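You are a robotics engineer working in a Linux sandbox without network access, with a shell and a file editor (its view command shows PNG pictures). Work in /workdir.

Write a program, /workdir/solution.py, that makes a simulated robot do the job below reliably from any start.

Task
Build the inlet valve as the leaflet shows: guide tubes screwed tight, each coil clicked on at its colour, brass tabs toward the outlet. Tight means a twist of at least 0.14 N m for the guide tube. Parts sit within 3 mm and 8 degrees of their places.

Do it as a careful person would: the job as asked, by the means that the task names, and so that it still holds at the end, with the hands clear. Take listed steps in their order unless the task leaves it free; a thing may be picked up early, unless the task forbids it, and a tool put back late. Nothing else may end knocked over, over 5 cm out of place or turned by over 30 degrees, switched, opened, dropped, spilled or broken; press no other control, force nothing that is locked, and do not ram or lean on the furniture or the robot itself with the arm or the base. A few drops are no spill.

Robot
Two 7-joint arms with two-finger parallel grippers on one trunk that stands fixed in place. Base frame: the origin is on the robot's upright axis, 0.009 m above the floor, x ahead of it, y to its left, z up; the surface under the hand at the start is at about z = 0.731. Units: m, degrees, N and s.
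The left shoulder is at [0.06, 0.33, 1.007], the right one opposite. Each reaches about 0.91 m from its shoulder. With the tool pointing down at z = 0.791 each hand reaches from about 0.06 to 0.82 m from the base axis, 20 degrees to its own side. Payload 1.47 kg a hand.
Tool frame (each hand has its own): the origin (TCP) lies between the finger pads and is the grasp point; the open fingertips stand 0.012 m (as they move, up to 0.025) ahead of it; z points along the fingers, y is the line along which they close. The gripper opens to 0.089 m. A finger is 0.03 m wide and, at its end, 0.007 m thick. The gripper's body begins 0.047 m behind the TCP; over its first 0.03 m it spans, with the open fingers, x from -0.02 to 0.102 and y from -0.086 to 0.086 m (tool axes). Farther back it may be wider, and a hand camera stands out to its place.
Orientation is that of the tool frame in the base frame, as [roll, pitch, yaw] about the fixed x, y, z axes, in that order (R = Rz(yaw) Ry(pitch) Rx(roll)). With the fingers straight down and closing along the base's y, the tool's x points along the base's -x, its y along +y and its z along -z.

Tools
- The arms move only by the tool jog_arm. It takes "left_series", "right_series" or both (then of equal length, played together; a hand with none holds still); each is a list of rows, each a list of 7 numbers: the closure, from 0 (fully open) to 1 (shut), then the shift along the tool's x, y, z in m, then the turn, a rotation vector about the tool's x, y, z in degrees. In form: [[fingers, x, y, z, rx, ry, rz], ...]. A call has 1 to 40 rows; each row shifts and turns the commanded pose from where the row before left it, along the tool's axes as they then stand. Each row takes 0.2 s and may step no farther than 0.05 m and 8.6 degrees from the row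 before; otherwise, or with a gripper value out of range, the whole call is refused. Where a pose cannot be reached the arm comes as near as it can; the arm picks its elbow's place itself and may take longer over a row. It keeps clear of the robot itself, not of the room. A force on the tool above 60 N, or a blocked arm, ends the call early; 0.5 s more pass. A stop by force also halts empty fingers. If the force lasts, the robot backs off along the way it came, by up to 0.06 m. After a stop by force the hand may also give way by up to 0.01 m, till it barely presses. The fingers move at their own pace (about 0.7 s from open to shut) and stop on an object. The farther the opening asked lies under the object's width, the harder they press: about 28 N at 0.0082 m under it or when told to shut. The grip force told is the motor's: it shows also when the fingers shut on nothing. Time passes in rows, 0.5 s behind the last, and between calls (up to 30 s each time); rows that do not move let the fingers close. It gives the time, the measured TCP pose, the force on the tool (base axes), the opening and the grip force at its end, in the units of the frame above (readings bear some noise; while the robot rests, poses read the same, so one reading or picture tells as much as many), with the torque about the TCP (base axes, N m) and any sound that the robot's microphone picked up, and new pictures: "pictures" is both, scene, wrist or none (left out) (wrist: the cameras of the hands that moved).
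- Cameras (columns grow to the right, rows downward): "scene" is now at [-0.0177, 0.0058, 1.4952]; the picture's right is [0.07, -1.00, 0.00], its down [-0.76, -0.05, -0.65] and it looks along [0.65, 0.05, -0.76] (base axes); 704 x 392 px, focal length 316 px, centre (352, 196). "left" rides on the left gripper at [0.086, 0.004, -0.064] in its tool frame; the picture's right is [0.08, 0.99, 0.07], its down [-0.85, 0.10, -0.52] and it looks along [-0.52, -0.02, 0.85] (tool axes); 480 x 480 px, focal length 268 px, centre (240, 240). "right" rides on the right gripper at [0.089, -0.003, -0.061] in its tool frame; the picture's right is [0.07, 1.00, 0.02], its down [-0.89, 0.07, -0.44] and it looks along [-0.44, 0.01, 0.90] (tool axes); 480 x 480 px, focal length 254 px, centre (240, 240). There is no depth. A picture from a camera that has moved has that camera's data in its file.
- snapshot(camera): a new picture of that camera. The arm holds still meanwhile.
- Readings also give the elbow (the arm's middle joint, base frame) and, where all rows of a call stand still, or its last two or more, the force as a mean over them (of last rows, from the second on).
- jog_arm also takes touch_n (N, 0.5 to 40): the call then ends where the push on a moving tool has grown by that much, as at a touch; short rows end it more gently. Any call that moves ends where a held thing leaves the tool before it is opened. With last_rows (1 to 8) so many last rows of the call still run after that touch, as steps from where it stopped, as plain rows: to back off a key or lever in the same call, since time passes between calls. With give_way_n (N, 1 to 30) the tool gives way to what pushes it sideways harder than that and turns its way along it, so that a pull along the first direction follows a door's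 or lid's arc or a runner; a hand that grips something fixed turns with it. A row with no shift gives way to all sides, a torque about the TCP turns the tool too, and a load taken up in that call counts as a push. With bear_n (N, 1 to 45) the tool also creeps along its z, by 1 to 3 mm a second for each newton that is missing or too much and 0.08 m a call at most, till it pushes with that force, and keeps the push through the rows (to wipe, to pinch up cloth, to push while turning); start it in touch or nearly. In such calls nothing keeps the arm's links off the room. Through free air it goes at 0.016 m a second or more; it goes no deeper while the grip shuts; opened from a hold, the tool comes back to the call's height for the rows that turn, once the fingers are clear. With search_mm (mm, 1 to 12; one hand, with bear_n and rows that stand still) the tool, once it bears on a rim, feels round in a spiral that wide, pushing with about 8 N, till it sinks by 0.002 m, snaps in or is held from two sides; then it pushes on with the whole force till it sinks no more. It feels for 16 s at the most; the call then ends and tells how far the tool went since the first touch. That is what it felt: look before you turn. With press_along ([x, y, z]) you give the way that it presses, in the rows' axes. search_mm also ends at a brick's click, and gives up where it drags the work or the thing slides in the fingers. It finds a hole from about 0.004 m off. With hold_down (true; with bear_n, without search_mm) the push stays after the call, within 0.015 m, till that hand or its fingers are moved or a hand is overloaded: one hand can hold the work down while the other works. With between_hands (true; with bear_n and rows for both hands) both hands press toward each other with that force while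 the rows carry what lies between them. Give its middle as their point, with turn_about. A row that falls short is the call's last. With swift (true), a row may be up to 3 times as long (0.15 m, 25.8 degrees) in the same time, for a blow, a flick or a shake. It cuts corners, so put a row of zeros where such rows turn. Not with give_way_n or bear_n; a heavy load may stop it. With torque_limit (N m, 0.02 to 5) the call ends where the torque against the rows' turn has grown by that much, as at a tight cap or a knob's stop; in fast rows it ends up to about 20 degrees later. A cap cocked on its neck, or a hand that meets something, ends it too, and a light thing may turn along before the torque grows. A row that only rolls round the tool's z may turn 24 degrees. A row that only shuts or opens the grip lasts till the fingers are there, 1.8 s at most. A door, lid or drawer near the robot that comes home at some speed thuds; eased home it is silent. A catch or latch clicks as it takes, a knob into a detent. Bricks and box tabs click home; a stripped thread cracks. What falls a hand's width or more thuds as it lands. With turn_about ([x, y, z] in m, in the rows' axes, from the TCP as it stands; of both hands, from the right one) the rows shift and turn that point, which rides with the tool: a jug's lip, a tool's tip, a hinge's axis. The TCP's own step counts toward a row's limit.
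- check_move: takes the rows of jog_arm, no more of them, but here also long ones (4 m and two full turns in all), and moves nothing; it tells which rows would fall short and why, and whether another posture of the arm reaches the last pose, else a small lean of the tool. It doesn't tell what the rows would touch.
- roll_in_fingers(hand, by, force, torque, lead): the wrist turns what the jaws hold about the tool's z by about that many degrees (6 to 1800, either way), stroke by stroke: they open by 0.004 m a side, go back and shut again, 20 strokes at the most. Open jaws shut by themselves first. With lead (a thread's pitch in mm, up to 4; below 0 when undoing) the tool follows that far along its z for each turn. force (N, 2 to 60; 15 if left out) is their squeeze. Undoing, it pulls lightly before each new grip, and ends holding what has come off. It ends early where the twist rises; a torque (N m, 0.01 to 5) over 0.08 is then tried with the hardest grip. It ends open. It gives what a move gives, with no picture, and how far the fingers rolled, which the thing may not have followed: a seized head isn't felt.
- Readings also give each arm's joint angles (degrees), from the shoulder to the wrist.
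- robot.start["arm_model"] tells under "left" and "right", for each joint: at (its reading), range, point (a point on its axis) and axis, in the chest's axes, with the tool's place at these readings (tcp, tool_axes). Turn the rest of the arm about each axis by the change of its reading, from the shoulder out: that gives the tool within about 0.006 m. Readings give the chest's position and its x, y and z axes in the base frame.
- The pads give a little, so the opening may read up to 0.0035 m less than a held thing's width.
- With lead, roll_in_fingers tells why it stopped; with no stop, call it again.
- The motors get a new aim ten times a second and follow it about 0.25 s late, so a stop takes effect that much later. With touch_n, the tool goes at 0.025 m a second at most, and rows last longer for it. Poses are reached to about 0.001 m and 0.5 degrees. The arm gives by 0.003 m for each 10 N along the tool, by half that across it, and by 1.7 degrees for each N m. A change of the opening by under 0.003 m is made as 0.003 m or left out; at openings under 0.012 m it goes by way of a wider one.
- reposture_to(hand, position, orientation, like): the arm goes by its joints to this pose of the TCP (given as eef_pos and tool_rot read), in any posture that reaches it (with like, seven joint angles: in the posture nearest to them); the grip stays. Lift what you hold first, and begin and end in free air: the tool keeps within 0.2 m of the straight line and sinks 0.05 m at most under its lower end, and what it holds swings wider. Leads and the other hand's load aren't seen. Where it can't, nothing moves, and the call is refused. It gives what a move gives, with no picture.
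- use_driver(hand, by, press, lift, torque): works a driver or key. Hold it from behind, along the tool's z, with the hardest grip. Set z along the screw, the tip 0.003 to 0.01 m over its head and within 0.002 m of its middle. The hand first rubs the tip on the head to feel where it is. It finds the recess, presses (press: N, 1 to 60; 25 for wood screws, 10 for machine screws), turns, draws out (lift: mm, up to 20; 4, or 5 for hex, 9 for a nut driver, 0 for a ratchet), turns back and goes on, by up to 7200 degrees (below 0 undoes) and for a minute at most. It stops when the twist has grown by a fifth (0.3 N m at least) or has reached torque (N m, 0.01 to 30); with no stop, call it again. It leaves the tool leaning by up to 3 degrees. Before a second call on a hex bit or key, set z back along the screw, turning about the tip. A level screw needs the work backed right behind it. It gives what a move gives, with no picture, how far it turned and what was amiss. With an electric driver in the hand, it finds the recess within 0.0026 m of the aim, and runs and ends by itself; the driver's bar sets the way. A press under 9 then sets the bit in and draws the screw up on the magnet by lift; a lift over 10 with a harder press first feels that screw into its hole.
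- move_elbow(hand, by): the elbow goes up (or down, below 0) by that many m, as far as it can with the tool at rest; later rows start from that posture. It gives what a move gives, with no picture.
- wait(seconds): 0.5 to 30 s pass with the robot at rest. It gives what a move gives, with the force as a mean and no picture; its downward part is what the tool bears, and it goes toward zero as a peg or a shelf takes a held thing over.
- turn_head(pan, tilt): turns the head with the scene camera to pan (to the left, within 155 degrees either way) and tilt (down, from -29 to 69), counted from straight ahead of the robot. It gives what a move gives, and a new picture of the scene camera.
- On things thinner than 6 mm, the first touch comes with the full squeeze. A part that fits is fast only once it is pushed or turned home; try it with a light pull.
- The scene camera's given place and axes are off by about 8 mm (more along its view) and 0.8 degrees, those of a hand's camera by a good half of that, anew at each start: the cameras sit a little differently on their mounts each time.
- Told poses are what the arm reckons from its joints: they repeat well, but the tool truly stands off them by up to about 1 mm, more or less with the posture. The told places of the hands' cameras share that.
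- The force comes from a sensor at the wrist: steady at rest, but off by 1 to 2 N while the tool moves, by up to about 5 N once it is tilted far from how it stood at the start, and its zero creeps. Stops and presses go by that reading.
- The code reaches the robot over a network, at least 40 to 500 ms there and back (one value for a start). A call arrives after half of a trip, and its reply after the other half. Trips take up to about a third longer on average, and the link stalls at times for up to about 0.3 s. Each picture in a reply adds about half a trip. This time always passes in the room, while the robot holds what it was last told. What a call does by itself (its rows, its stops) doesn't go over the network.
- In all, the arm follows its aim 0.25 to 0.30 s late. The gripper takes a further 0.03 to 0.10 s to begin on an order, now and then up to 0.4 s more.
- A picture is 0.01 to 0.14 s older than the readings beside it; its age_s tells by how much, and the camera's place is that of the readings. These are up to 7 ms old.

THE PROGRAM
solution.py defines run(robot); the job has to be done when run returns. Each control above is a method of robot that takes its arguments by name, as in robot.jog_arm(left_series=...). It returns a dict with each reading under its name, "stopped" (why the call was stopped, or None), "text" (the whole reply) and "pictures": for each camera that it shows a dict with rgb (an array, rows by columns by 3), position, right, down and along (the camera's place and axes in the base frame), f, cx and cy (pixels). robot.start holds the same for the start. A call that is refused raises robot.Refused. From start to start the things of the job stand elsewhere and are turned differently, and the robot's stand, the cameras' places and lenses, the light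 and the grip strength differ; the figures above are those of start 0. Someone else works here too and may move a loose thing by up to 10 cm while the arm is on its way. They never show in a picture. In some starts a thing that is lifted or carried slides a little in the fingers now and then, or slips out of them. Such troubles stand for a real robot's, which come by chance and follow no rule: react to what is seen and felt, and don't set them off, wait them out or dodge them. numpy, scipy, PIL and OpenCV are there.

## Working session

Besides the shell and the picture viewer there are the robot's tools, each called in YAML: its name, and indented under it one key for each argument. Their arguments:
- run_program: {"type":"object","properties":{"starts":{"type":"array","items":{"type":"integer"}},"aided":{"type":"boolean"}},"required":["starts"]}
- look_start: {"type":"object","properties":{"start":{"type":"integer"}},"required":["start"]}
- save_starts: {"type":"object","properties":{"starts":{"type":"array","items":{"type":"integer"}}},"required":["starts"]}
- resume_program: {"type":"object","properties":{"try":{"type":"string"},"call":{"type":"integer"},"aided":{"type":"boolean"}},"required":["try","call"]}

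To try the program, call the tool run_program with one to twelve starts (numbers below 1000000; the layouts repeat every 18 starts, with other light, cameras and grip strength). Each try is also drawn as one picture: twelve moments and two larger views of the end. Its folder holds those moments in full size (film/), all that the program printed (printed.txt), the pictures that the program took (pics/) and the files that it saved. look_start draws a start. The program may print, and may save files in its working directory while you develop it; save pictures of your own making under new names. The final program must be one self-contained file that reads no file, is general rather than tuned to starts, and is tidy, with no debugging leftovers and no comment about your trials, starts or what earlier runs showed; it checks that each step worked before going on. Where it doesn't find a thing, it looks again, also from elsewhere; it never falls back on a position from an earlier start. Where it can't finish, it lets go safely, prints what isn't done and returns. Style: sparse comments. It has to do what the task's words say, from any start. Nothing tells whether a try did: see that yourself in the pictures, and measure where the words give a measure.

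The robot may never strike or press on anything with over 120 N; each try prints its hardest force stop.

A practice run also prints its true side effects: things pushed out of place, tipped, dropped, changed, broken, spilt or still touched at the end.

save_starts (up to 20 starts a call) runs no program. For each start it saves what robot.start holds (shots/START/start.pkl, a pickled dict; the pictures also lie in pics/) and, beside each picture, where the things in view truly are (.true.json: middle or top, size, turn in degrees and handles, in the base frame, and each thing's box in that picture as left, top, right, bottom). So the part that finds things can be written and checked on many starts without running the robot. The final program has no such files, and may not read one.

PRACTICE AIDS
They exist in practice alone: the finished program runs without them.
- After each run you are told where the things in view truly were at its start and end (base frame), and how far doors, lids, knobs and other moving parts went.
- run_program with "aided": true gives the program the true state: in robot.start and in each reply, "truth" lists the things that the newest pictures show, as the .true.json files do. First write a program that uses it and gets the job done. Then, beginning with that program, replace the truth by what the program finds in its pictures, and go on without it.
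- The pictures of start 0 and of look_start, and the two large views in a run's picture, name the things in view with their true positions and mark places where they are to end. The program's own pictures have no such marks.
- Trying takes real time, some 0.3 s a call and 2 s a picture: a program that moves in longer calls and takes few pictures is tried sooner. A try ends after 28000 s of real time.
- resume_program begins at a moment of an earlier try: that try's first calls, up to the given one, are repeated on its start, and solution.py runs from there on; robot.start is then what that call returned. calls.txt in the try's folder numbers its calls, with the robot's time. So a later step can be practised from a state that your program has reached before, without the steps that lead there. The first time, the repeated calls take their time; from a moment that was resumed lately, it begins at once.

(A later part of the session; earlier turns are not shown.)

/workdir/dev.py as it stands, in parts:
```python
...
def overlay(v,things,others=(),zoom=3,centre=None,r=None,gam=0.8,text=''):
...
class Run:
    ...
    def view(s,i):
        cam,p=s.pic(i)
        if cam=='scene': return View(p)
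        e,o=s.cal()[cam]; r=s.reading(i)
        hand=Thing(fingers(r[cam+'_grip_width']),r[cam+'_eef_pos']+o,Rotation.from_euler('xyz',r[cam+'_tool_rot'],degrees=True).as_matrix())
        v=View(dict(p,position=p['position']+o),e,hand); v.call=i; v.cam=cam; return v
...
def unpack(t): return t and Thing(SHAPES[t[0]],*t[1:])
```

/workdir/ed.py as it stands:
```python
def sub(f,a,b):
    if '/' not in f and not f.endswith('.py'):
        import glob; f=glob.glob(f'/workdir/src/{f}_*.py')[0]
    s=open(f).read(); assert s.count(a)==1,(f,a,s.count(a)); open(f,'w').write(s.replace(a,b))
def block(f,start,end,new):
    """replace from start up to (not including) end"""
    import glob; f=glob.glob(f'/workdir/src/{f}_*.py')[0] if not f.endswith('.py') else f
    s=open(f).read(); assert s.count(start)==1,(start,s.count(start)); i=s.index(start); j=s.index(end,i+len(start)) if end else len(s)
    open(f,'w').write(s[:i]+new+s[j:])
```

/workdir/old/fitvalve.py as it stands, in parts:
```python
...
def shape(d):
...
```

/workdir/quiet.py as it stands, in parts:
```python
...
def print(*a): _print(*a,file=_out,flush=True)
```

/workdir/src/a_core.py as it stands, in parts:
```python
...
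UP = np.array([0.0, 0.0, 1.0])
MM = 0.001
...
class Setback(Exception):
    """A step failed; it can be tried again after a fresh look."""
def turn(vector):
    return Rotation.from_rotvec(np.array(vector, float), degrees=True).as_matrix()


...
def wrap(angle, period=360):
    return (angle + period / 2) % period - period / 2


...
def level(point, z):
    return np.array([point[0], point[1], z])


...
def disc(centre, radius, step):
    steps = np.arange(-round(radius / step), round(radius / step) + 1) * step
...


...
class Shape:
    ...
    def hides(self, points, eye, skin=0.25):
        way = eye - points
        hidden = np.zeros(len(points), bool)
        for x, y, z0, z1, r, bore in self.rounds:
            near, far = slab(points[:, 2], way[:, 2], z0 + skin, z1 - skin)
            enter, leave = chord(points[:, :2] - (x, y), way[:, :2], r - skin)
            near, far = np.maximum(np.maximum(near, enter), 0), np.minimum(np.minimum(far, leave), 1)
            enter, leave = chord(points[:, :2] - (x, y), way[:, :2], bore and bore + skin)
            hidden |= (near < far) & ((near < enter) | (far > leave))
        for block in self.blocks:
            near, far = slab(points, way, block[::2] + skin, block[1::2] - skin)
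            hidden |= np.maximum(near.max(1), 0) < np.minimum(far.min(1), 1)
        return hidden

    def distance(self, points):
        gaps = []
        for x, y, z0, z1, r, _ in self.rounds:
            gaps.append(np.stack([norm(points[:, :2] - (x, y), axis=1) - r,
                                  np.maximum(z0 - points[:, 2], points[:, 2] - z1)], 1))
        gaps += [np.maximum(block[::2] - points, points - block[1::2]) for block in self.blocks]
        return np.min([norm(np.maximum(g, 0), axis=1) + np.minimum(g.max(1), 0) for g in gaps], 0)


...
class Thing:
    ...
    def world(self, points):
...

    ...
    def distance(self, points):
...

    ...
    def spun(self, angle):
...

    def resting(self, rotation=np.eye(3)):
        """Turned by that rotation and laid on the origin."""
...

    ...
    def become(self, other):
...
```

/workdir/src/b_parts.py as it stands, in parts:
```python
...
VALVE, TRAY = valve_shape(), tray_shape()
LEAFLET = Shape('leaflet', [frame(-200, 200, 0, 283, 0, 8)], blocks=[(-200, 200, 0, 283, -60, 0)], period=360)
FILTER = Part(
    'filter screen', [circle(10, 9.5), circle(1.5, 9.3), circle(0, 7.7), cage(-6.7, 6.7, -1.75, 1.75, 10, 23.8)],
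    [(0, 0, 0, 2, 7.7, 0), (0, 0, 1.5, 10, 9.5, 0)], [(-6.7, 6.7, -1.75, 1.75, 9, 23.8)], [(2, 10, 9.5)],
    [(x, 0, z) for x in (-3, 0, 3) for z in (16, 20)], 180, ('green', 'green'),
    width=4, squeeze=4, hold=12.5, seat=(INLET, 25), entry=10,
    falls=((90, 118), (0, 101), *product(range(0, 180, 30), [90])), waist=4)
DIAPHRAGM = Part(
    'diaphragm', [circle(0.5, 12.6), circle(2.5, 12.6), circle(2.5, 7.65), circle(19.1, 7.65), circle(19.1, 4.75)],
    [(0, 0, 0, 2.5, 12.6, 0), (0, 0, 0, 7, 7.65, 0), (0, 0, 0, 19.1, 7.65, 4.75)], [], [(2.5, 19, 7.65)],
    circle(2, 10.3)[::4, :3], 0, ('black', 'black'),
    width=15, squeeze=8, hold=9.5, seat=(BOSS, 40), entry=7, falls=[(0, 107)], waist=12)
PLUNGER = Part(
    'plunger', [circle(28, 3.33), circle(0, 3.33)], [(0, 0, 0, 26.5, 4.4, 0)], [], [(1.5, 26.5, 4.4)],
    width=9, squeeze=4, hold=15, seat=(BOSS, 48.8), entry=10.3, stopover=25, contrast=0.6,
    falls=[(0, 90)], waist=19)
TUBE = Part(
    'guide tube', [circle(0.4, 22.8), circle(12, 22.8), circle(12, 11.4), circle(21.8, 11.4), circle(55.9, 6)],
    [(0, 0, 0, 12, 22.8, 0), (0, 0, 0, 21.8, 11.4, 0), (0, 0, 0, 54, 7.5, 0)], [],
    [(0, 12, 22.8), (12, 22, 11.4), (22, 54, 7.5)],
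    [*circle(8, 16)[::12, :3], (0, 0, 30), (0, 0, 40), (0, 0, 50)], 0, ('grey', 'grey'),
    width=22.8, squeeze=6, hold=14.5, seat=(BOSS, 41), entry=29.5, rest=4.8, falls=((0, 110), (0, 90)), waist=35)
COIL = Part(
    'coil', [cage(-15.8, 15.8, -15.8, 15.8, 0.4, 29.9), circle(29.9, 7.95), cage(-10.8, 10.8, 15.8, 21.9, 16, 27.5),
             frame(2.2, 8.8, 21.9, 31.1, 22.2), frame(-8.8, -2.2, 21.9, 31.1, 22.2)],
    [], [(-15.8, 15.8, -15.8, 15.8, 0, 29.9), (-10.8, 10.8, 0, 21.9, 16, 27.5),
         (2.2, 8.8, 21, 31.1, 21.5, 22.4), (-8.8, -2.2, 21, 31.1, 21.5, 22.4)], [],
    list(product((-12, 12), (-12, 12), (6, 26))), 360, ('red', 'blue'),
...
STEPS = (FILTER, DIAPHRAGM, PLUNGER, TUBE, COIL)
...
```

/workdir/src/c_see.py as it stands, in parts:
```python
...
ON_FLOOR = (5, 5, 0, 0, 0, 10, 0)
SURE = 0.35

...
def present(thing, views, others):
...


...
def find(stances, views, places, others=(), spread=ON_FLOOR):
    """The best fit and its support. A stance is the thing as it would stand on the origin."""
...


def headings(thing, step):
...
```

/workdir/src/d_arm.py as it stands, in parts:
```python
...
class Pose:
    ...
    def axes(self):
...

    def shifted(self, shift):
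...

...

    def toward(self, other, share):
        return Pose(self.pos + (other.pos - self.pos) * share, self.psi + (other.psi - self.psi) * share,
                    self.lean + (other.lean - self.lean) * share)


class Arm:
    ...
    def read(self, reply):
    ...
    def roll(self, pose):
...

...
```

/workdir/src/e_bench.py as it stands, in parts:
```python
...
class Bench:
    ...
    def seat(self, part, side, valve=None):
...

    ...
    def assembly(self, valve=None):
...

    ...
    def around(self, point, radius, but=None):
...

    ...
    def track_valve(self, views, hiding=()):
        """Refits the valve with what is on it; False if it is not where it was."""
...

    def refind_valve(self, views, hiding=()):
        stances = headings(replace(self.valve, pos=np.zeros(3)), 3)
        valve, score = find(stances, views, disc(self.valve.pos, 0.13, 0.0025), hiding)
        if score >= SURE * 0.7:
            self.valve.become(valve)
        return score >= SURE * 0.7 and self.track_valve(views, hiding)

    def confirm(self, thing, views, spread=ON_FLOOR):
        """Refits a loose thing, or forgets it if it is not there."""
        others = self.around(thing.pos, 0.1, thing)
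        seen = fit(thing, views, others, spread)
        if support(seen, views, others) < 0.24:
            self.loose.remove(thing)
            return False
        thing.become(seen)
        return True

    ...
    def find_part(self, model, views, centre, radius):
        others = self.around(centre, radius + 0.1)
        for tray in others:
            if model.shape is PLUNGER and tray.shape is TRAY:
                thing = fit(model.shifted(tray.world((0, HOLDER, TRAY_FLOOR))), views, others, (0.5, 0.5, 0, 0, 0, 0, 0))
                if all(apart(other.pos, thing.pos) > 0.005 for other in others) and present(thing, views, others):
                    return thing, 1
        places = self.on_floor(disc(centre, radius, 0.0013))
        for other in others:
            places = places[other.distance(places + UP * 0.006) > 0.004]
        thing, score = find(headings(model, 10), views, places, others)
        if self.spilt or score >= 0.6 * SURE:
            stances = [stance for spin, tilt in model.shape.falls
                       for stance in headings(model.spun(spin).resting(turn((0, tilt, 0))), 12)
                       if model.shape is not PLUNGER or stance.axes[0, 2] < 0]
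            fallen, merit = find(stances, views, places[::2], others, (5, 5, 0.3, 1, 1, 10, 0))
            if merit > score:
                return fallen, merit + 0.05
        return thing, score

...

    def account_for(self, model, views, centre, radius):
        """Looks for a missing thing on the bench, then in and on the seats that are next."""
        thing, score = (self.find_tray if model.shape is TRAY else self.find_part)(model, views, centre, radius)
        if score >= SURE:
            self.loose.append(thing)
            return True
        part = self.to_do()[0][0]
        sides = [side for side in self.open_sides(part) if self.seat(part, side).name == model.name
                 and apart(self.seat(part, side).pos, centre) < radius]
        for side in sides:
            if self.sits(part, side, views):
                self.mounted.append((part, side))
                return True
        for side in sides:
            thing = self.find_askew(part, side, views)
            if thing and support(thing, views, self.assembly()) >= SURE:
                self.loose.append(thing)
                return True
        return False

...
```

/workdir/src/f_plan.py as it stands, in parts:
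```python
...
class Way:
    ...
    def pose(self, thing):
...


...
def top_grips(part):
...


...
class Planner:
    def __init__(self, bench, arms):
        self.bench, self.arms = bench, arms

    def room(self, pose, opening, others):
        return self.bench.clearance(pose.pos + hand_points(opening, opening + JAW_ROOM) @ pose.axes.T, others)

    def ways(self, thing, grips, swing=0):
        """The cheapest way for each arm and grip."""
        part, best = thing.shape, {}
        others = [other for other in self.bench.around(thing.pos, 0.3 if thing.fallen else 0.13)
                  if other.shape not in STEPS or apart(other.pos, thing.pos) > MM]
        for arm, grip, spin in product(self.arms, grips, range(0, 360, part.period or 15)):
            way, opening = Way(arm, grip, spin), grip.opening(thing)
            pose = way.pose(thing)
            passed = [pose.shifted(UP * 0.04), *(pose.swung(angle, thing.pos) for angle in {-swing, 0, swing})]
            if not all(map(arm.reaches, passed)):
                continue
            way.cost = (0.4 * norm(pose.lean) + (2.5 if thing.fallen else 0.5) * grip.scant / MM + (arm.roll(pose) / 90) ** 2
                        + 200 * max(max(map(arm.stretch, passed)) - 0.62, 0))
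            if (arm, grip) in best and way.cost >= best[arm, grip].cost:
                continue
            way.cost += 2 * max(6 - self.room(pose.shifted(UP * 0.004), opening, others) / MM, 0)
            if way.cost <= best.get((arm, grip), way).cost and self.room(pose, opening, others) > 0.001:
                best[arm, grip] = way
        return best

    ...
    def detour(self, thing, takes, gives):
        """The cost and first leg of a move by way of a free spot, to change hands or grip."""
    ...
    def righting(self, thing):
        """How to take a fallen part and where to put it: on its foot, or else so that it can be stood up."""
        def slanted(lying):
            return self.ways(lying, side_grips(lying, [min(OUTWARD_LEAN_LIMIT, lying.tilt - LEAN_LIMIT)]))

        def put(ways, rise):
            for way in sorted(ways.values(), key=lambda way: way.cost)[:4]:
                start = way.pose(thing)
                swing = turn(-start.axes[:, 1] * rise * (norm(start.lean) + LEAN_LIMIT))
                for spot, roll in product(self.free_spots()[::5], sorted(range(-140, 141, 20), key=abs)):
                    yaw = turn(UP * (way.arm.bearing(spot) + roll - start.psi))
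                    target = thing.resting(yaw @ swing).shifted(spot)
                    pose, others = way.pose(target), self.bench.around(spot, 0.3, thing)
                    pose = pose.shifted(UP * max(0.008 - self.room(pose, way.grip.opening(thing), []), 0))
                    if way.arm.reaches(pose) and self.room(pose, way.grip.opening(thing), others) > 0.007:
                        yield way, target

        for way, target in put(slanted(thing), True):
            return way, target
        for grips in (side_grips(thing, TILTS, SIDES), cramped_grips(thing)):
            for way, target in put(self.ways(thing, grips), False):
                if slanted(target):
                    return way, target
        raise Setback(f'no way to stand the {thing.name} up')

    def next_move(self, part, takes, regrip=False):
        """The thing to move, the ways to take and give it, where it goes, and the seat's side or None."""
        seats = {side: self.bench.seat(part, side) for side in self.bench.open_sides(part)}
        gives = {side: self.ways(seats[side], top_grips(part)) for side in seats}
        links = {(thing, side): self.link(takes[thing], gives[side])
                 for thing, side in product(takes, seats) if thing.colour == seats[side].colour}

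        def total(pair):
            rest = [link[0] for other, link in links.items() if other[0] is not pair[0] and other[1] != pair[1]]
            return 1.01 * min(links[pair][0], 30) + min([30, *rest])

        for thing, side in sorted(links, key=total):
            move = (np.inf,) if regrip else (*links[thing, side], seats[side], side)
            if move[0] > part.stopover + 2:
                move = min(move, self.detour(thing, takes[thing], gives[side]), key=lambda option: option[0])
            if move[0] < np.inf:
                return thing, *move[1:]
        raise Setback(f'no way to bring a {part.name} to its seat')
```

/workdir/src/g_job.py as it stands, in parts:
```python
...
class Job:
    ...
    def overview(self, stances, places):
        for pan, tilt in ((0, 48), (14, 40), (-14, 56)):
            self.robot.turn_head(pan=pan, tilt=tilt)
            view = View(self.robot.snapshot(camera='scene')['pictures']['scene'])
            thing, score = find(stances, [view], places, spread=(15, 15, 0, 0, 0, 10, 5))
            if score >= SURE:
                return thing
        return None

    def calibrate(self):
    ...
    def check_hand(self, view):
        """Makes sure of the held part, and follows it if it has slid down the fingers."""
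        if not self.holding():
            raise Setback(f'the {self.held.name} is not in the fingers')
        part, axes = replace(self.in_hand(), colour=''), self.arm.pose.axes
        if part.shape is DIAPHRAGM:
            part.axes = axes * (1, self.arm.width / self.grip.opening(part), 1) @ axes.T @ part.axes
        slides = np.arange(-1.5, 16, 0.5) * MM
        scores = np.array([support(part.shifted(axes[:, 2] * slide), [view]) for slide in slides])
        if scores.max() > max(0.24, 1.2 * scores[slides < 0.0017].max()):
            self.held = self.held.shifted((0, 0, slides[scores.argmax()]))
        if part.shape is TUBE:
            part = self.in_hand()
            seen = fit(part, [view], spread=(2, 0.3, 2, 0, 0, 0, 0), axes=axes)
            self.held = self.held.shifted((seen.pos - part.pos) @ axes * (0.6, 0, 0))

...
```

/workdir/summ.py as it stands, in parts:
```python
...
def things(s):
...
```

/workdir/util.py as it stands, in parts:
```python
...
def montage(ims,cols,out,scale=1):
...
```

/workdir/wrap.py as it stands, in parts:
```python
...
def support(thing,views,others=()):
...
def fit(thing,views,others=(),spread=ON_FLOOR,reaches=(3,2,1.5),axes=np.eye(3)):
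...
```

View /workdir/pics/a.png

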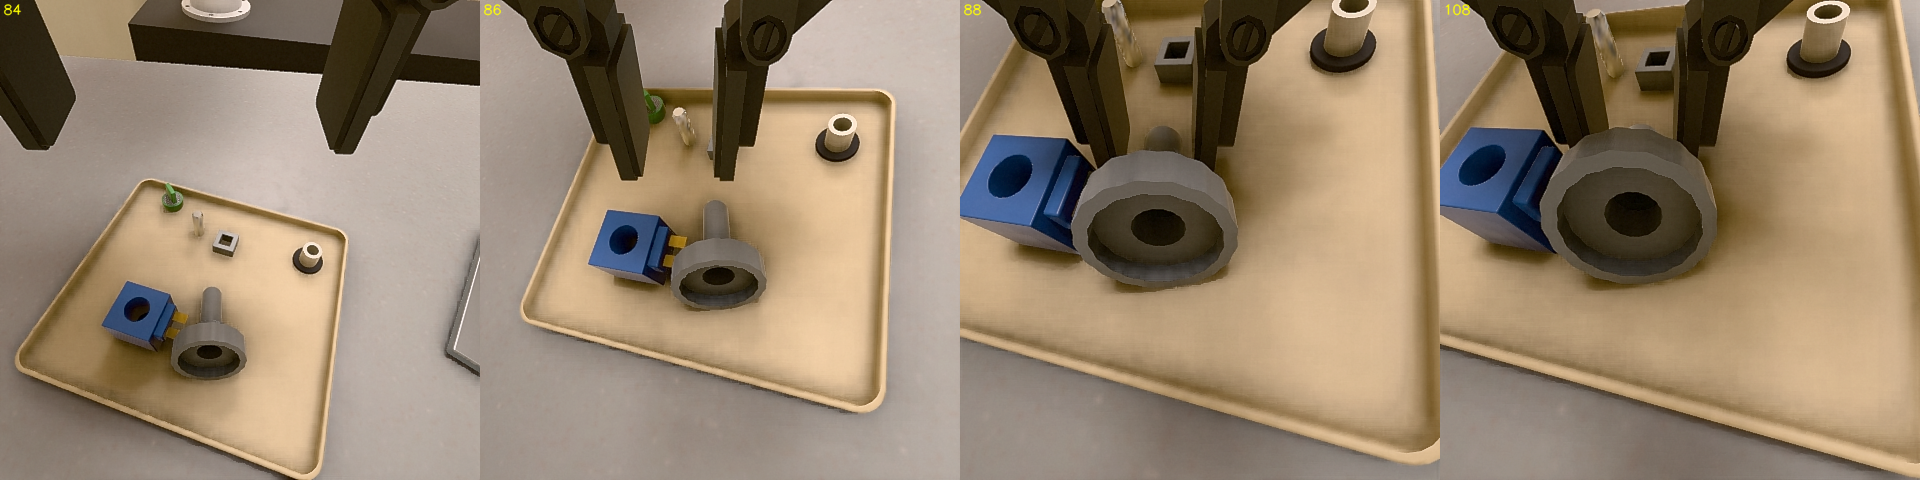

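```bash
cd /workdir && awk '/^[0-9]+ [lr] /{c=$1} c>=245 && c<=300 && /FIND.*plunger/{print c,$0}' runs/026_start133/out.txt | sed -E 's/FIND (\w+)\S+/\1/' | cut -c1-130 | grep "tilt [89]"; cat > x1.py <<'E'
from dev import *
ims=[]
R=Run(26,133)
c=(0.555,-0.363,0.7395)
for k,w,t,q,V in R.events:
    if k=='find' and t and t[0]=='plunger' and 245<V[-1][0]<262 and unpack(t).fallen:
        if V[-1][0]==251: T=unpack(t)
for k,w,t,q,V in R.events:
    if k=='find' and t and t[0]=='plunger' and 249<V[-1][0]<262 and unpack(t).fallen:
        for v in V:
            vv=R.view(v[0]); ims+=[overlay(vv,[],zoom=4,centre=T.middle,r=32,text=f'{v[0]} {support(T,[vv]):.2f}'),overlay(vv,[T],zoom=4,centre=T.middle,r=32)]
montage(ims,6,'pics/a.png')
E
rm -f pics/a.png; python3 x1.py | cut -c1-320
```

```text
247     recover plunger 0.16 [544.7 -381.5 735.0] tilt 0 s 1.001 dT [3.7 -8.5 9.0] Ttilt 90 0.3s
247     recover plunger 0.26 [550.7 -377.7 739.7] tilt 89 s 1.001 dT [-4.3 -3.3 -0.2] Ttilt 90 1.3s
251     search plunger 0.24 [482.7 -411.8 731.2] tilt 0 s 1.001 dT [-58.3 -38.8 5.2] Ttilt 90 0.4s
251     search plunger 0.36 [554.3 -376.9 739.4] tilt 90 s 1.001 dT [-0.7 -4.6 -0.6] Ttilt 90 1.4s
255     stand_up plunger 0.20 [550.1 -373.8 735.0] tilt 0 s 1.001 dT [9.1 -0.8 9.0] Ttilt 90 0.3s
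255     stand_up plunger 0.25 [554.1 -374.4 739.4] tilt 89 s 1.001 dT [-0.9 -2.1 -0.5] Ttilt 90 0.6s
261     recover plunger 0.18 [549.8 -308.0 735.0] tilt 0 s 1.001 dT [8.8 65.0 9.0] Ttilt 90 0.4s
261     recover plunger 0.30 [554.7 -377.4 739.7] tilt 89 s 1.001 dT [-0.3 -3.1 -0.1] Ttilt 90 1.4s
264     stand_up plunger 0.19 [549.2 -374.1 735.0] tilt 0 s 1.001 dT [8.2 -1.1 9.0] Ttilt 90 0.3s
264     stand_up plunger 0.25 [553.5 -378.9 739.4] tilt 90 s 1.001 dT [-1.3 -3.9 -0.5] Ttilt 90 0.6s
268     recover plunger 0.15 [647.4 -351.7 735.0] tilt 0 s 1.001 dT [106.4 21.3 9.0] Ttilt 90 0.5s
268     recover plunger 0.24 [554.1 -376.7 739.5] tilt 89 s 1.001 dT [-0.4 0.1 -0.3] Ttilt 90 1.7s
271     search plunger 0.14 [491.3 -302.7 731.2] tilt 0 s 1.001 dT [-49.7 70.3 5.2] Ttilt 90 0.4s
271     search plunger 0.25 [550.1 -376.7 739.3] tilt 91 s 1.001 dT [-4.4 -0.1 -0.8] Ttilt 90 2.0s
276     search plunger 0.16 [557.9 -376.0 735.0] tilt 0 s 1.001 dT [16.9 -3.0 9.0] Ttilt 90 0.4s
276     search plunger 0.31 [554.9 -375.3 739.1] tilt 91 s 1.001 dT [-0.1 -2.6 -1.2] Ttilt 90 1.2s
280     stand_up plunger 0.18 [549.3 -373.9 735.0] tilt 0 s 1.001 dT [8.3 -0.9 9.0] Ttilt 90 0.3s
280     stand_up plunger 0.25 [554.4 -374.9 739.1] tilt 91 s 1.001 dT [-0.6 -1.6 -1.2] Ttilt 90 0.5s
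284     recover plunger 0.19 [645.8 -364.3 735.0] tilt 0 s 1.001 dT [104.8 8.7 9.0] Ttilt 90 0.3s
284     recover plunger 0.26 [554.7 -373.3 739.3] tilt 90 s 1.001 dT [-0.2 1.4 -0.7] Ttilt 90 1.3s
287     search plunger 0.13 [491.7 -299.9 731.2] tilt 0 s 1.001 dT [-49.3 73.1 5.2] Ttilt 90 0.4s
287     search plunger 0.28 [549.9 -374.7 739.5] tilt 90 s 1.001 dT [-5.0 -0.0 -0.4] Ttilt 90 1.9s
292     search plunger 0.22 [540.7 -361.8 735.0] tilt 0 s 1.001 dT [-0.3 11.2 9.0] Ttilt 90 0.3s
292     search plunger 0.33 [555.5 -374.4 739.5] tilt 91 s 1.001 dT [0.5 -1.6 -0.7] Ttilt 90 1.2s
296     stand_up plunger 0.15 [549.5 -382.4 735.0] tilt 0 s 1.001 dT [8.5 -9.4 9.0] Ttilt 90 0.2s
296     stand_up plunger 0.26 [554.1 -377.3 739.8] tilt 89 s 1.001 dT [-0.9 -3.4 0.0] Ttilt 90 0.4s
300     recover plunger 0.13 [560.2 -382.9 735.0] tilt 0 s 1.001 dT [19.2 -9.9 9.0] Ttilt 90 0.3s
300     recover plunger 0.24 [554.2 -375.1 739.5] tilt 89 s 1.001 dT [-0.5 0.9 -0.4] Ttilt 90 1.9s
```

View /workdir/pics/a.png

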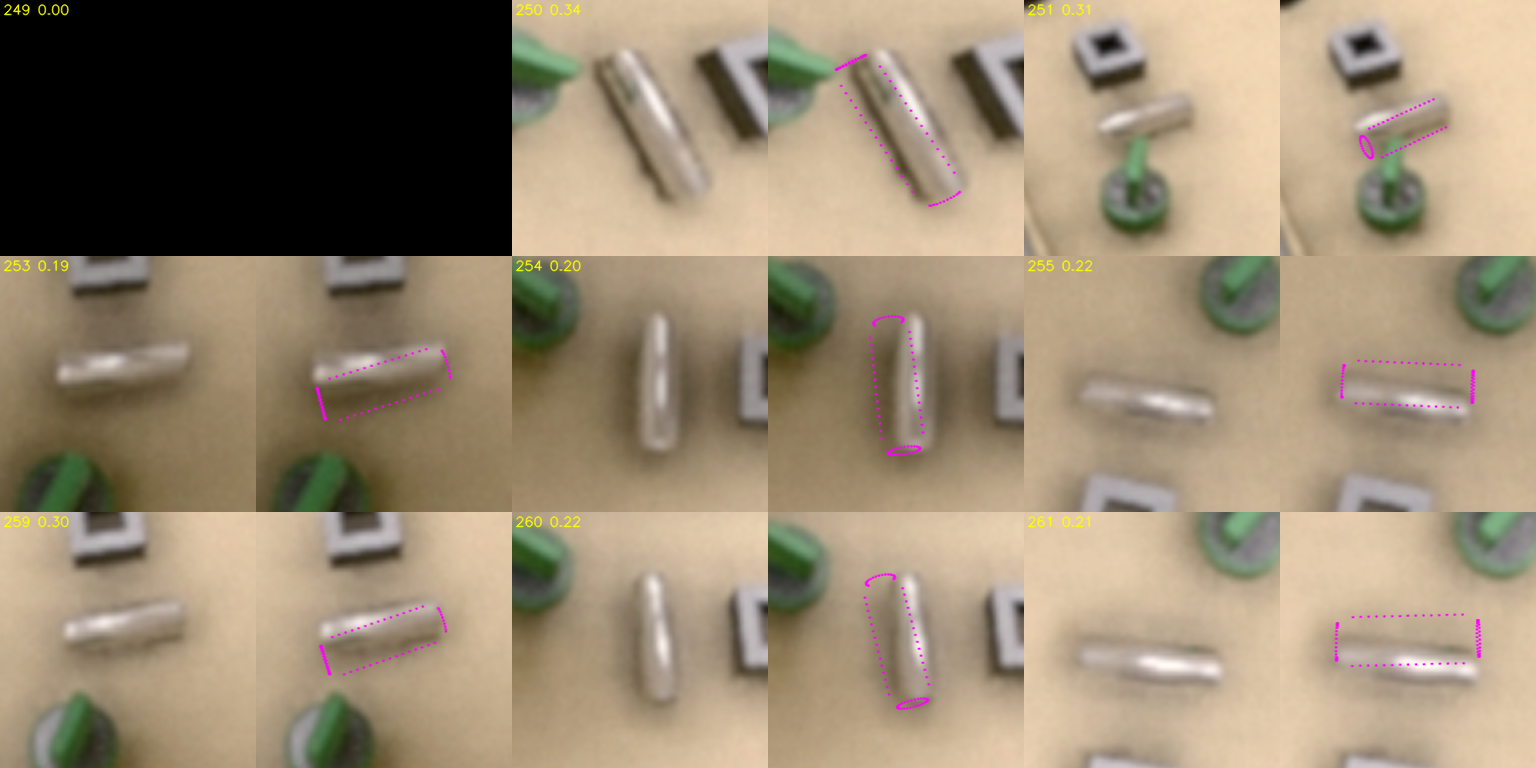

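```bash
cd /workdir && cp -r src src_v26 && cat > p1.py <<'E'
from ed import *
sub('a',"""    def distance(self, points):
        gaps = []
""","""    def distance(self, points):
        \"\"\"From the solids, with the space under an overhang counted as taken.\"\"\"
        gaps = []
""")
sub('a',"""        gaps += [np.maximum(block[::2] - points, points - block[1::2]) for block in self.blocks]
""","""        for block in self.blocks:
            gaps.append(np.maximum(level(block[::2], min(block[4], 0)) - points, points - block[1::2]))
""")
sub('e',"""        if support(seen, views, others) < 0.24:""","""        if support(seen, views, others) < LIKELY * (thing.shape.contrast if thing.fallen else 1):""")
sub('c',"SURE = 0.35","SURE, LIKELY = 0.35, 0.24")
sub('g',"max(0.24, 1.2","max(LIKELY, 1.2")
sub('e',"""        if score >= SURE * 0.7:
            self.valve.become(valve)
        return score >= SURE * 0.7 and self.track_valve(views, hiding)
""","""        if score >= LIKELY:
            self.valve.become(valve)
            self.track_valve(views)
""")
sub('e',"def refind_valve(self, views, hiding=()):","def refind_valve(self, views):")
sub('e',"0.13, 0.0025), hiding)","0.13, 0.0025))")
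block('e',"        thing, score = find(headings(model, 10), views, places, others)","    def account_for","""        found = [find(headings(model, 10), views, places, others)]
        if self.spilt or found[0][1] >= 0.6 * SURE:
            stances = [stance for spin, tilt in model.shape.falls
                       for stance in headings(model.spun(spin).resting(turn((0, tilt, 0))), 12)]
            thing, score = find(stances, views, places[::2], others, (5, 5, 0.3, 1, 1, 10, 0))
            found.append((thing, score + 0.05))
        for near in [thing for thing, score in found if self.spilt and score > 0.15]:
            thing, score = find_askew(near, (-4, 9), views, others)
            found.append((thing, score - 0.05))
        thing, score = max(found, key=lambda pair: pair[1])
        if model.shape is PLUNGER and thing and thing.axes[:, 2] @ (-1, 0, 5) < 0:  # both ends are alike
            thing = replace(thing, pos=thing.world(UP * PLUNGER.height), axes=thing.axes * (1, -1, -1))
        return thing, score

    def refind_part(self, thing, views):
        self.loose.remove(thing)
        seen, score = self.find_part(replace(thing, pos=np.zeros(3), axes=np.eye(3)), views, thing.middle, 0.04)
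        if score < SURE * thing.shape.contrast:
            raise Setback(f'the {thing.name} is not where it was')
        self.loose.append(seen)
        return seen

""")
sub('e',"""            thing = self.find_askew(part, side, views)
            if thing and support(thing, views, self.assembly()) >= SURE:
""","""            thing, _ = find_askew(self.seat(part, side), (0, part.entry + 2), views)
            if thing and present(thing, views, self.assembly()) and support(thing, views, self.assembly()) >= SURE:
""")
s=open('src/c_see.py').read()
s+='''

def find_askew(near, rise, views, others=()):
    """The thing leaning on something, close to where and how it was expected, and raised by so many mm."""
    leans = [np.zeros(3), *(turn(UP * yaw) @ (tilt, 0, 0) for tilt in (10, 22) for yaw in range(0, 360, 45))]
    stances = [turned.resting(turn(lean)) for turned in headings(near, 15) for lean in leans]
    below = near.pos - near.resting().pos
    places = np.vstack([disc(below + UP * z * MM, 0.01, 0.0013) for z in np.arange(*rise, 1.5)])
    return find(stances, views, places, others, (3, 3, 3, 8, 8, 8, 0))
'''
open('src/c_see.py','w').write(s)
E
python3 p1.py; cat > v4.py <<'E'
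from dev import *
def truth_bench(r,call,skip):
    """bench from the truth at that call, without the part nearest to skip"""
    for k,w,t,q,V in r.events:
        if V[-1][0]>call: break
        if t and t[0]=='valve body' and k=='sup' and q>.35: valve=unpack(t)
    b=Bench(valve); b.hot_side=-1; b.spilt=True
    loose={}
    for k,w,t,q,V in r.events:
        if V[-1][0]>call: break
        t=unpack(t)
        if t and q>.4 and t.shape not in(VALVE,LEAFLET) and 'take_stock' in w and not t.fallen:
            loose[t.name,np.sign(t.pos[1]-valve.pos[1])]=t
    T=[x for x in r.calls[call][2]['truth']]
    keep=[]
    for t in loose.values():
        c=t.world((0,7.5*(t.shape is COIL),t.shape.height/2))
        if any(t.shape.name in x['name'] and norm(c-x['centre'])<0.005 and x['tilt']<3 for x in T): keep.append(t)
    b.loose=keep; return b,T
if __name__=='__main__':
  ims=[]
  for run,st,call,name in ((26,124,134,'guide tube'),(26,124,222,'guide tube'),(26,136,150,'guide tube'),(26,136,230,'guide tube'),(26,136,428,'plunger'),(26,136,465,'plunger'),(26,133,251,'plunger'),(26,133,255,'plunger'),(26,124,193,'filter screen'),(26,138,82,'guide tube')):
    r=Run(run,st); b,T=truth_bench(r,call,name)
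    I=[i for i in range(call-6,call+1) if r.calls[i][2].get('pictures')][-3:]
    vs=[r.view(i) for i in I]; c=np.mean([v.hand.pos for v in vs],0)
    out=[]
    for sh,col in ((FILTER,'green'),(PLUNGER,''),(TUBE,'grey'),(COIL,'red'),(COIL,'blue'),(DIAPHRAGM,'black')):
        t0=time.time(); t,q=b.find_part(Thing(sh,np.zeros(3),size=b.valve.size,colour=col),vs,c,0.14)
        if sh.name==name:
            x=min([x for x in T if name in x['name']],key=lambda x:norm(t.middle-x['centre']))
            print(st,call,sh.name,round(q,2),(t.middle-x['centre'])*1000,round(t.tilt),x['tilt'],round(time.time()-t0,1),end=' | ')
            ims.append(overlay(vs[1],[t],zoom=3,centre=t.middle,r=50))
        else: out.append(f'{sh.name[:3]} {q:.2f}')
    print(*out,flush=True)
  montage(ims,5,'pics/a.png')
E
rm -f pics/a.png; timeout 560 python3 v4.py 2>&1 | cut -c1-200
```

```text
124 134 guide tube 0.61 [-0.19 -0.2  -0.96] 16 16 7.8 | fil 0.05 plu 0.31 coi 0.05 coi 0.05 dia 0.24
124 222 guide tube 0.53 [ 0.39 -0.22 -0.2 ] 19 19 9.4 | fil 0.05 plu 0.28 coi 0.05 coi 0.05 dia 0.24
136 150 guide tube 0.54 [-0.02  0.15 -0.03] 18 18 7.7 | fil 0.40 plu 0.50 coi 0.05 coi 0.05 dia 0.28
136 230 guide tube 0.58 [-0.37  0.11  0.46] 18 18 11.6 | fil 0.05 plu 0.32 coi 0.05 coi 0.05 dia 0.23
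136 428 plunger 0.37 [ 2.13 -2.47 -5.62] 89 62 6.4 | fil 0.05 gui 0.31 coi 0.05 coi 0.05 dia 0.27
136 465 plunger 0.38 [ 3.79 -1.36 -7.09] 80 62 8.1 | fil 0.05 gui 0.32 coi 0.05 coi 0.05 dia 0.29
133 251 plunger 0.41 [-0.73 -4.59 -0.58] 90 90 6.9 | fil 0.05 gui 0.19 coi 0.05 coi 0.05 dia 0.05
133 255 plunger 0.29 [-0.92 -2.1  -0.44] 89 90 6.0 | fil 0.05 gui 0.19 coi 0.05 coi 0.05 dia 0.16
124 193 filter screen 0.45 [-0.4  -0.74 -0.88] 90 90 8.8 | plu 0.30 gui 0.22 coi 0.05 coi 0.05 dia 0.29
138 82 guide tube 0.63 [-0.53  0.38 -0.32] 109 109 11.1 | fil 0.05 plu 0.40 coi 0.05 coi 0.05 dia 0.26
```

```bash
cd /workdir && cat > x2.py <<'E'
from v4 import *
ims=[]
for call in (428,465):
    r=Run(26,136); b,T=truth_bench(r,call,'')
    I=[i for i in range(call-6,call+1) if r.calls[i][2].get('pictures')][-3:]
    vs=[r.view(i) for i in I]
    x=[x for x in T if x['name']=='plunger' and x['tilt']>10][0]; print(x['centre'],x['tilt'],[t.name for t in b.loose])
    c=np.array(x['centre'])-UP*0.0005; best=[]
    O=b.around(c,0.1)
    for yaw in range(0,360,6):
        t=Thing(PLUNGER,np.zeros(3),turn(UP*yaw)@turn((0,x['tilt'],0)),b.valve.size); t=t.shifted(c-t.middle)
        f=fit(t,vs,O,(1,1,1,3,3,3,0)); best.append((support(f,vs,O),yaw,f))
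    q,yaw,f=max(best,key=lambda a:a[0]); print(q,yaw,f.tilt,(f.middle-c)*1000,support(f,vs))
    ims+=[overlay(v,[f],zoom=4,centre=c,r=36) for v in vs]
montage(ims,6,'pics/a.png')
E
rm -f pics/a.png; python3 x2.py | cut -c1-250
```

```text
[0.67, -0.212, 0.76] 62 ['tray', 'blue coil', 'green filter screen', 'black diaphragm', 'tray', 'red coil', 'grey guide tube', 'green filter screen', 'black diaphragm', 'plunger']
0.46733405682993834 198 60.667982737013034 [-0.38  0.27  1.11] 0.46733405682993834
[0.67, -0.212, 0.76] 62 ['tray', 'blue coil', 'green filter screen', 'black diaphragm', 'tray', 'red coil', 'grey guide tube', 'green filter screen', 'black diaphragm', 'plunger']
0.5337084746040189 198 61.71976796556744 [0.25 0.47 0.41] 0.5337084746040189
```

View /workdir/pics/a.png

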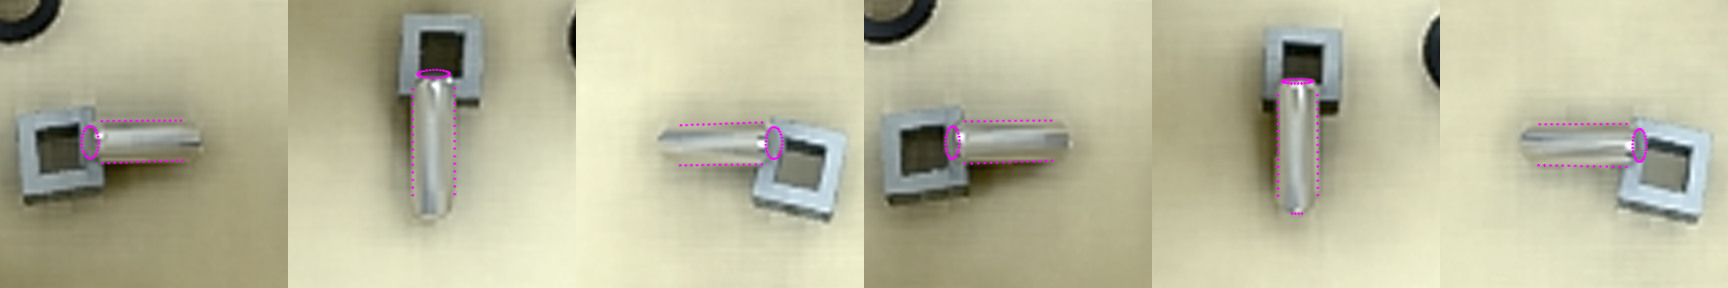

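```bash
cd /workdir && python3 - <<'E'
from ed import *
sub('c',"for tilt in (10, 22) for yaw in range(0, 360, 45))]","for tilt in (10, 20, 30) for yaw in range(0, 360, 40))]")
E
timeout 560 python3 v4.py 2>&1 | cut -c1-200
```

```text
124 134 guide tube 0.61 [-0.19 -0.2  -0.97] 16 16 8.8 | fil 0.05 plu 0.31 coi 0.05 coi 0.05 dia 0.24
124 222 guide tube 0.53 [ 0.39 -0.23 -0.21] 19 19 16.0 | fil 0.05 plu 0.28 coi 0.05 coi 0.05 dia 0.28
136 150 guide tube 0.54 [-0.02  0.15 -0.03] 18 18 13.7 | fil 0.42 plu 0.50 coi 0.05 coi 0.05 dia 0.28
136 230 guide tube 0.58 [-0.37  0.11  0.46] 18 18 11.6 | fil 0.05 plu 0.32 coi 0.05 coi 0.05 dia 0.23
136 428 plunger 0.37 [ 2.13 -2.47 -5.62] 89 62 7.1 | fil 0.05 gui 0.57 coi 0.05 coi 0.05 dia 0.27
136 465 plunger 0.34 [ 4.68 -2.61 -5.07] 89 62 9.0 | fil 0.05 gui 0.32 coi 0.05 coi 0.05 dia 0.29
133 251 plunger 0.41 [-0.73 -4.59 -0.58] 90 90 9.1 | fil 0.05 gui 0.19 coi 0.05 coi 0.05 dia 0.05
133 255 plunger 0.29 [-0.92 -2.1  -0.44] 89 90 8.2 | fil 0.05 gui 0.22 coi 0.05 coi 0.05 dia 0.16
124 193 filter screen 0.45 [-0.4  -0.74 -0.88] 90 90 7.7 | plu 0.30 gui 0.22 coi 0.05 coi 0.05 dia 0.29
138 82 guide tube 0.63 [-0.53  0.38 -0.32] 109 109 13.9 | fil 0.05 plu 0.40 coi 0.05 coi 0.05 dia 0.26
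```

```bash
cd /workdir && cat > x2.py <<'E'
from v4 import *
for call in (428,465):
    r=Run(26,136); b,T=truth_bench(r,call,'')
    I=[i for i in range(call-6,call+1) if r.calls[i][2].get('pictures')][-3:]
    vs=[r.view(i) for i in I]; c=np.array([0.67,-0.212,0.76]); O=b.around(c,0.1)
    near=[t for k,w,t,q in r.ev(call) if k=='find' and t and t.shape is PLUNGER and t.fallen][0]
    for o in (O,()):
        t,q=find_askew(near,(-4,9),vs,o); print(call,len(o),round(q,2),t.tilt,(t.middle-c)*1000)
E
python3 x2.py | cut -c1-250; awk '/^46[5-9] /' runs/026_start136/out.txt | cut -c1-170
```

```text
428 4 0.34 72.12548958873356 [ 5.17 -1.8  -1.86]
428 0 0.43 74.32483696473771 [-0.48  0.06 -4.73]
465 4 0.33 72.96054185042769 [ 4.48 -1.09 -5.06]
465 0 0.5 66.13925693140335 [0.57 0.35 0.71]
465 r stand_up.scan.look.go 2201.6 [683.3 -242.2 905.8] j [-8 36 23 79 -15 68 -94] F [-0.7 -1.0 -0.4] Tz -0.01 w 88.8 0.1
466 r stand_up.pick.tuck_elbow 2207.8 [683.3 -242.2 905.8] j [-8 36 23 79 -15 68 -94] F [-0.6 -1.2 -0.5] Tz -0.01 w 88.8 0.0 right hand out of reach, approached as far as
467 r stand_up.pick.go 2212.2 [654.3 -219.3 841.8] j [5 33 7 92 -4 54 -3] F [-0.6 -1.3 -0.6] Tz -0.01 w 19.6 0.0
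468 r stand_up.pick.go 2214.1 [654.2 -220.7 812.5] j [5 36 7 93 -5 51 -5] F [-0.8 -1.0 -0.5] Tz 0.0 w 19.6 0.1
469 r stand_up.pick.feel 2216.8 [654.3 -220.7 785.0] j [5 38 7 94 -5 48 -5] F [-0.7 -1.1 -0.1] Tz -0.01 w 19.6 0.0 stopped in row 10 (right hand): FORCE as
```

```bash
cd /workdir && cat > p2.py <<'E'
from ed import *
sub('c',"for tilt in (10, 20, 30) for yaw in range(0, 360, 40))]","for tilt in (12, 25) for yaw in range(0, 360, 36))]")
sub('f',"""        self.bench, self.arms = bench, arms

    def room""","""        self.bench, self.arms = bench, arms
        self.blocked = []  # poses that the fingers could not get down to

    def room""")
sub('f',"""            way.cost = (0.4 * norm(pose.lean) + (2.5 if thing.fallen else 0.5) * grip.scant / MM + (arm.roll(pose) / 90) ** 2
                        + 200 * max(max(map(arm.stretch, passed)) - 0.62, 0))
""","""            way.cost = (0.4 * norm(pose.lean) + 30 * abs(pose.axes[2, 1]) + (arm.roll(pose) / 90) ** 2
                        + (2.5 if thing.fallen else 0.5) * grip.scant / MM
                        + 200 * max(max(map(arm.stretch, passed)) - 0.62, 0)
                        + 15 * sum(pose.likeness(other) for other in self.blocked))
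""")
sub('d',"""    def toward(self, other, share):""","""    def likeness(self, other):
        return np.exp(-(norm(self.pos - other.pos) / 0.01) ** 2 - (wrap(self.psi - other.psi) / 30) ** 2)

    def toward(self, other, share):""")
sub('f',"""        raise Setback(f'no way to stand the {thing.name} up')
""","""        return None
""")
sub('f',"""            if move[0] < np.inf:
                return thing, *move[1:]
        raise Setback(f'no way to bring a {part.name} to its seat')
""","""            if move[0] < np.inf:
                return thing, *move[1:]
        return None

    def clearing(self, thing):
        \"\"\"A part that is in the way of this one, how to take it and where to put it.\"\"\"
        parts = [other for other in self.bench.loose if other is not thing and other.shape in STEPS]
        for other in sorted(parts, key=lambda other: other.distance(thing.middle)):
            if other.distance(thing.middle) < 0.05:
                takes = self.ways(other, top_grips(other.shape))
                cost, *move = self.detour(other, takes, takes)
                if cost < np.inf:
                    take, give, stop, _ = move
                    return other, take, stop.spun(give.spin)
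        raise Setback(f'no way to get at the {thing.name}')
""")
E
python3 p2.py; grep -n "detour\|next_move\|righting" src/*.py wrap.py t2.py t3.py
```

```text
src/f_plan.py:132:    def detour(self, thing, takes, gives):
src/f_plan.py:147:    def righting(self, thing):
src/f_plan.py:172:    def next_move(self, part, takes, regrip=False):
src/f_plan.py:186:                move = min(move, self.detour(thing, takes[thing], gives[side]), key=lambda option: option[0])
src/f_plan.py:197:                cost, *move = self.detour(other, takes, takes)
src/g_job.py:230:            way, target = self.planner.righting(fallen)
src/g_job.py:388:            _, _, give, target, side = planner.next_move(part, takes, self.regrip)
src/g_job.py:401:            self.pick(*planner.next_move(part, takes)[:2])
wrap.py:64:_next=Planner.next_move
wrap.py:65:def _next_move(s,*a):
wrap.py:69:Planner.next_move=_next_move
wrap.py:96:_rt=Planner.righting
wrap.py:97:def _righting(s,t):
wrap.py:99:Planner.righting=_righting
t2.py:27:            try: t,take,give,target,side=p.next_move(part,{t:p.ways(t,top_grips(part)) for t in th})
t3.py:24:            try: way,g=p.righting(f)
```

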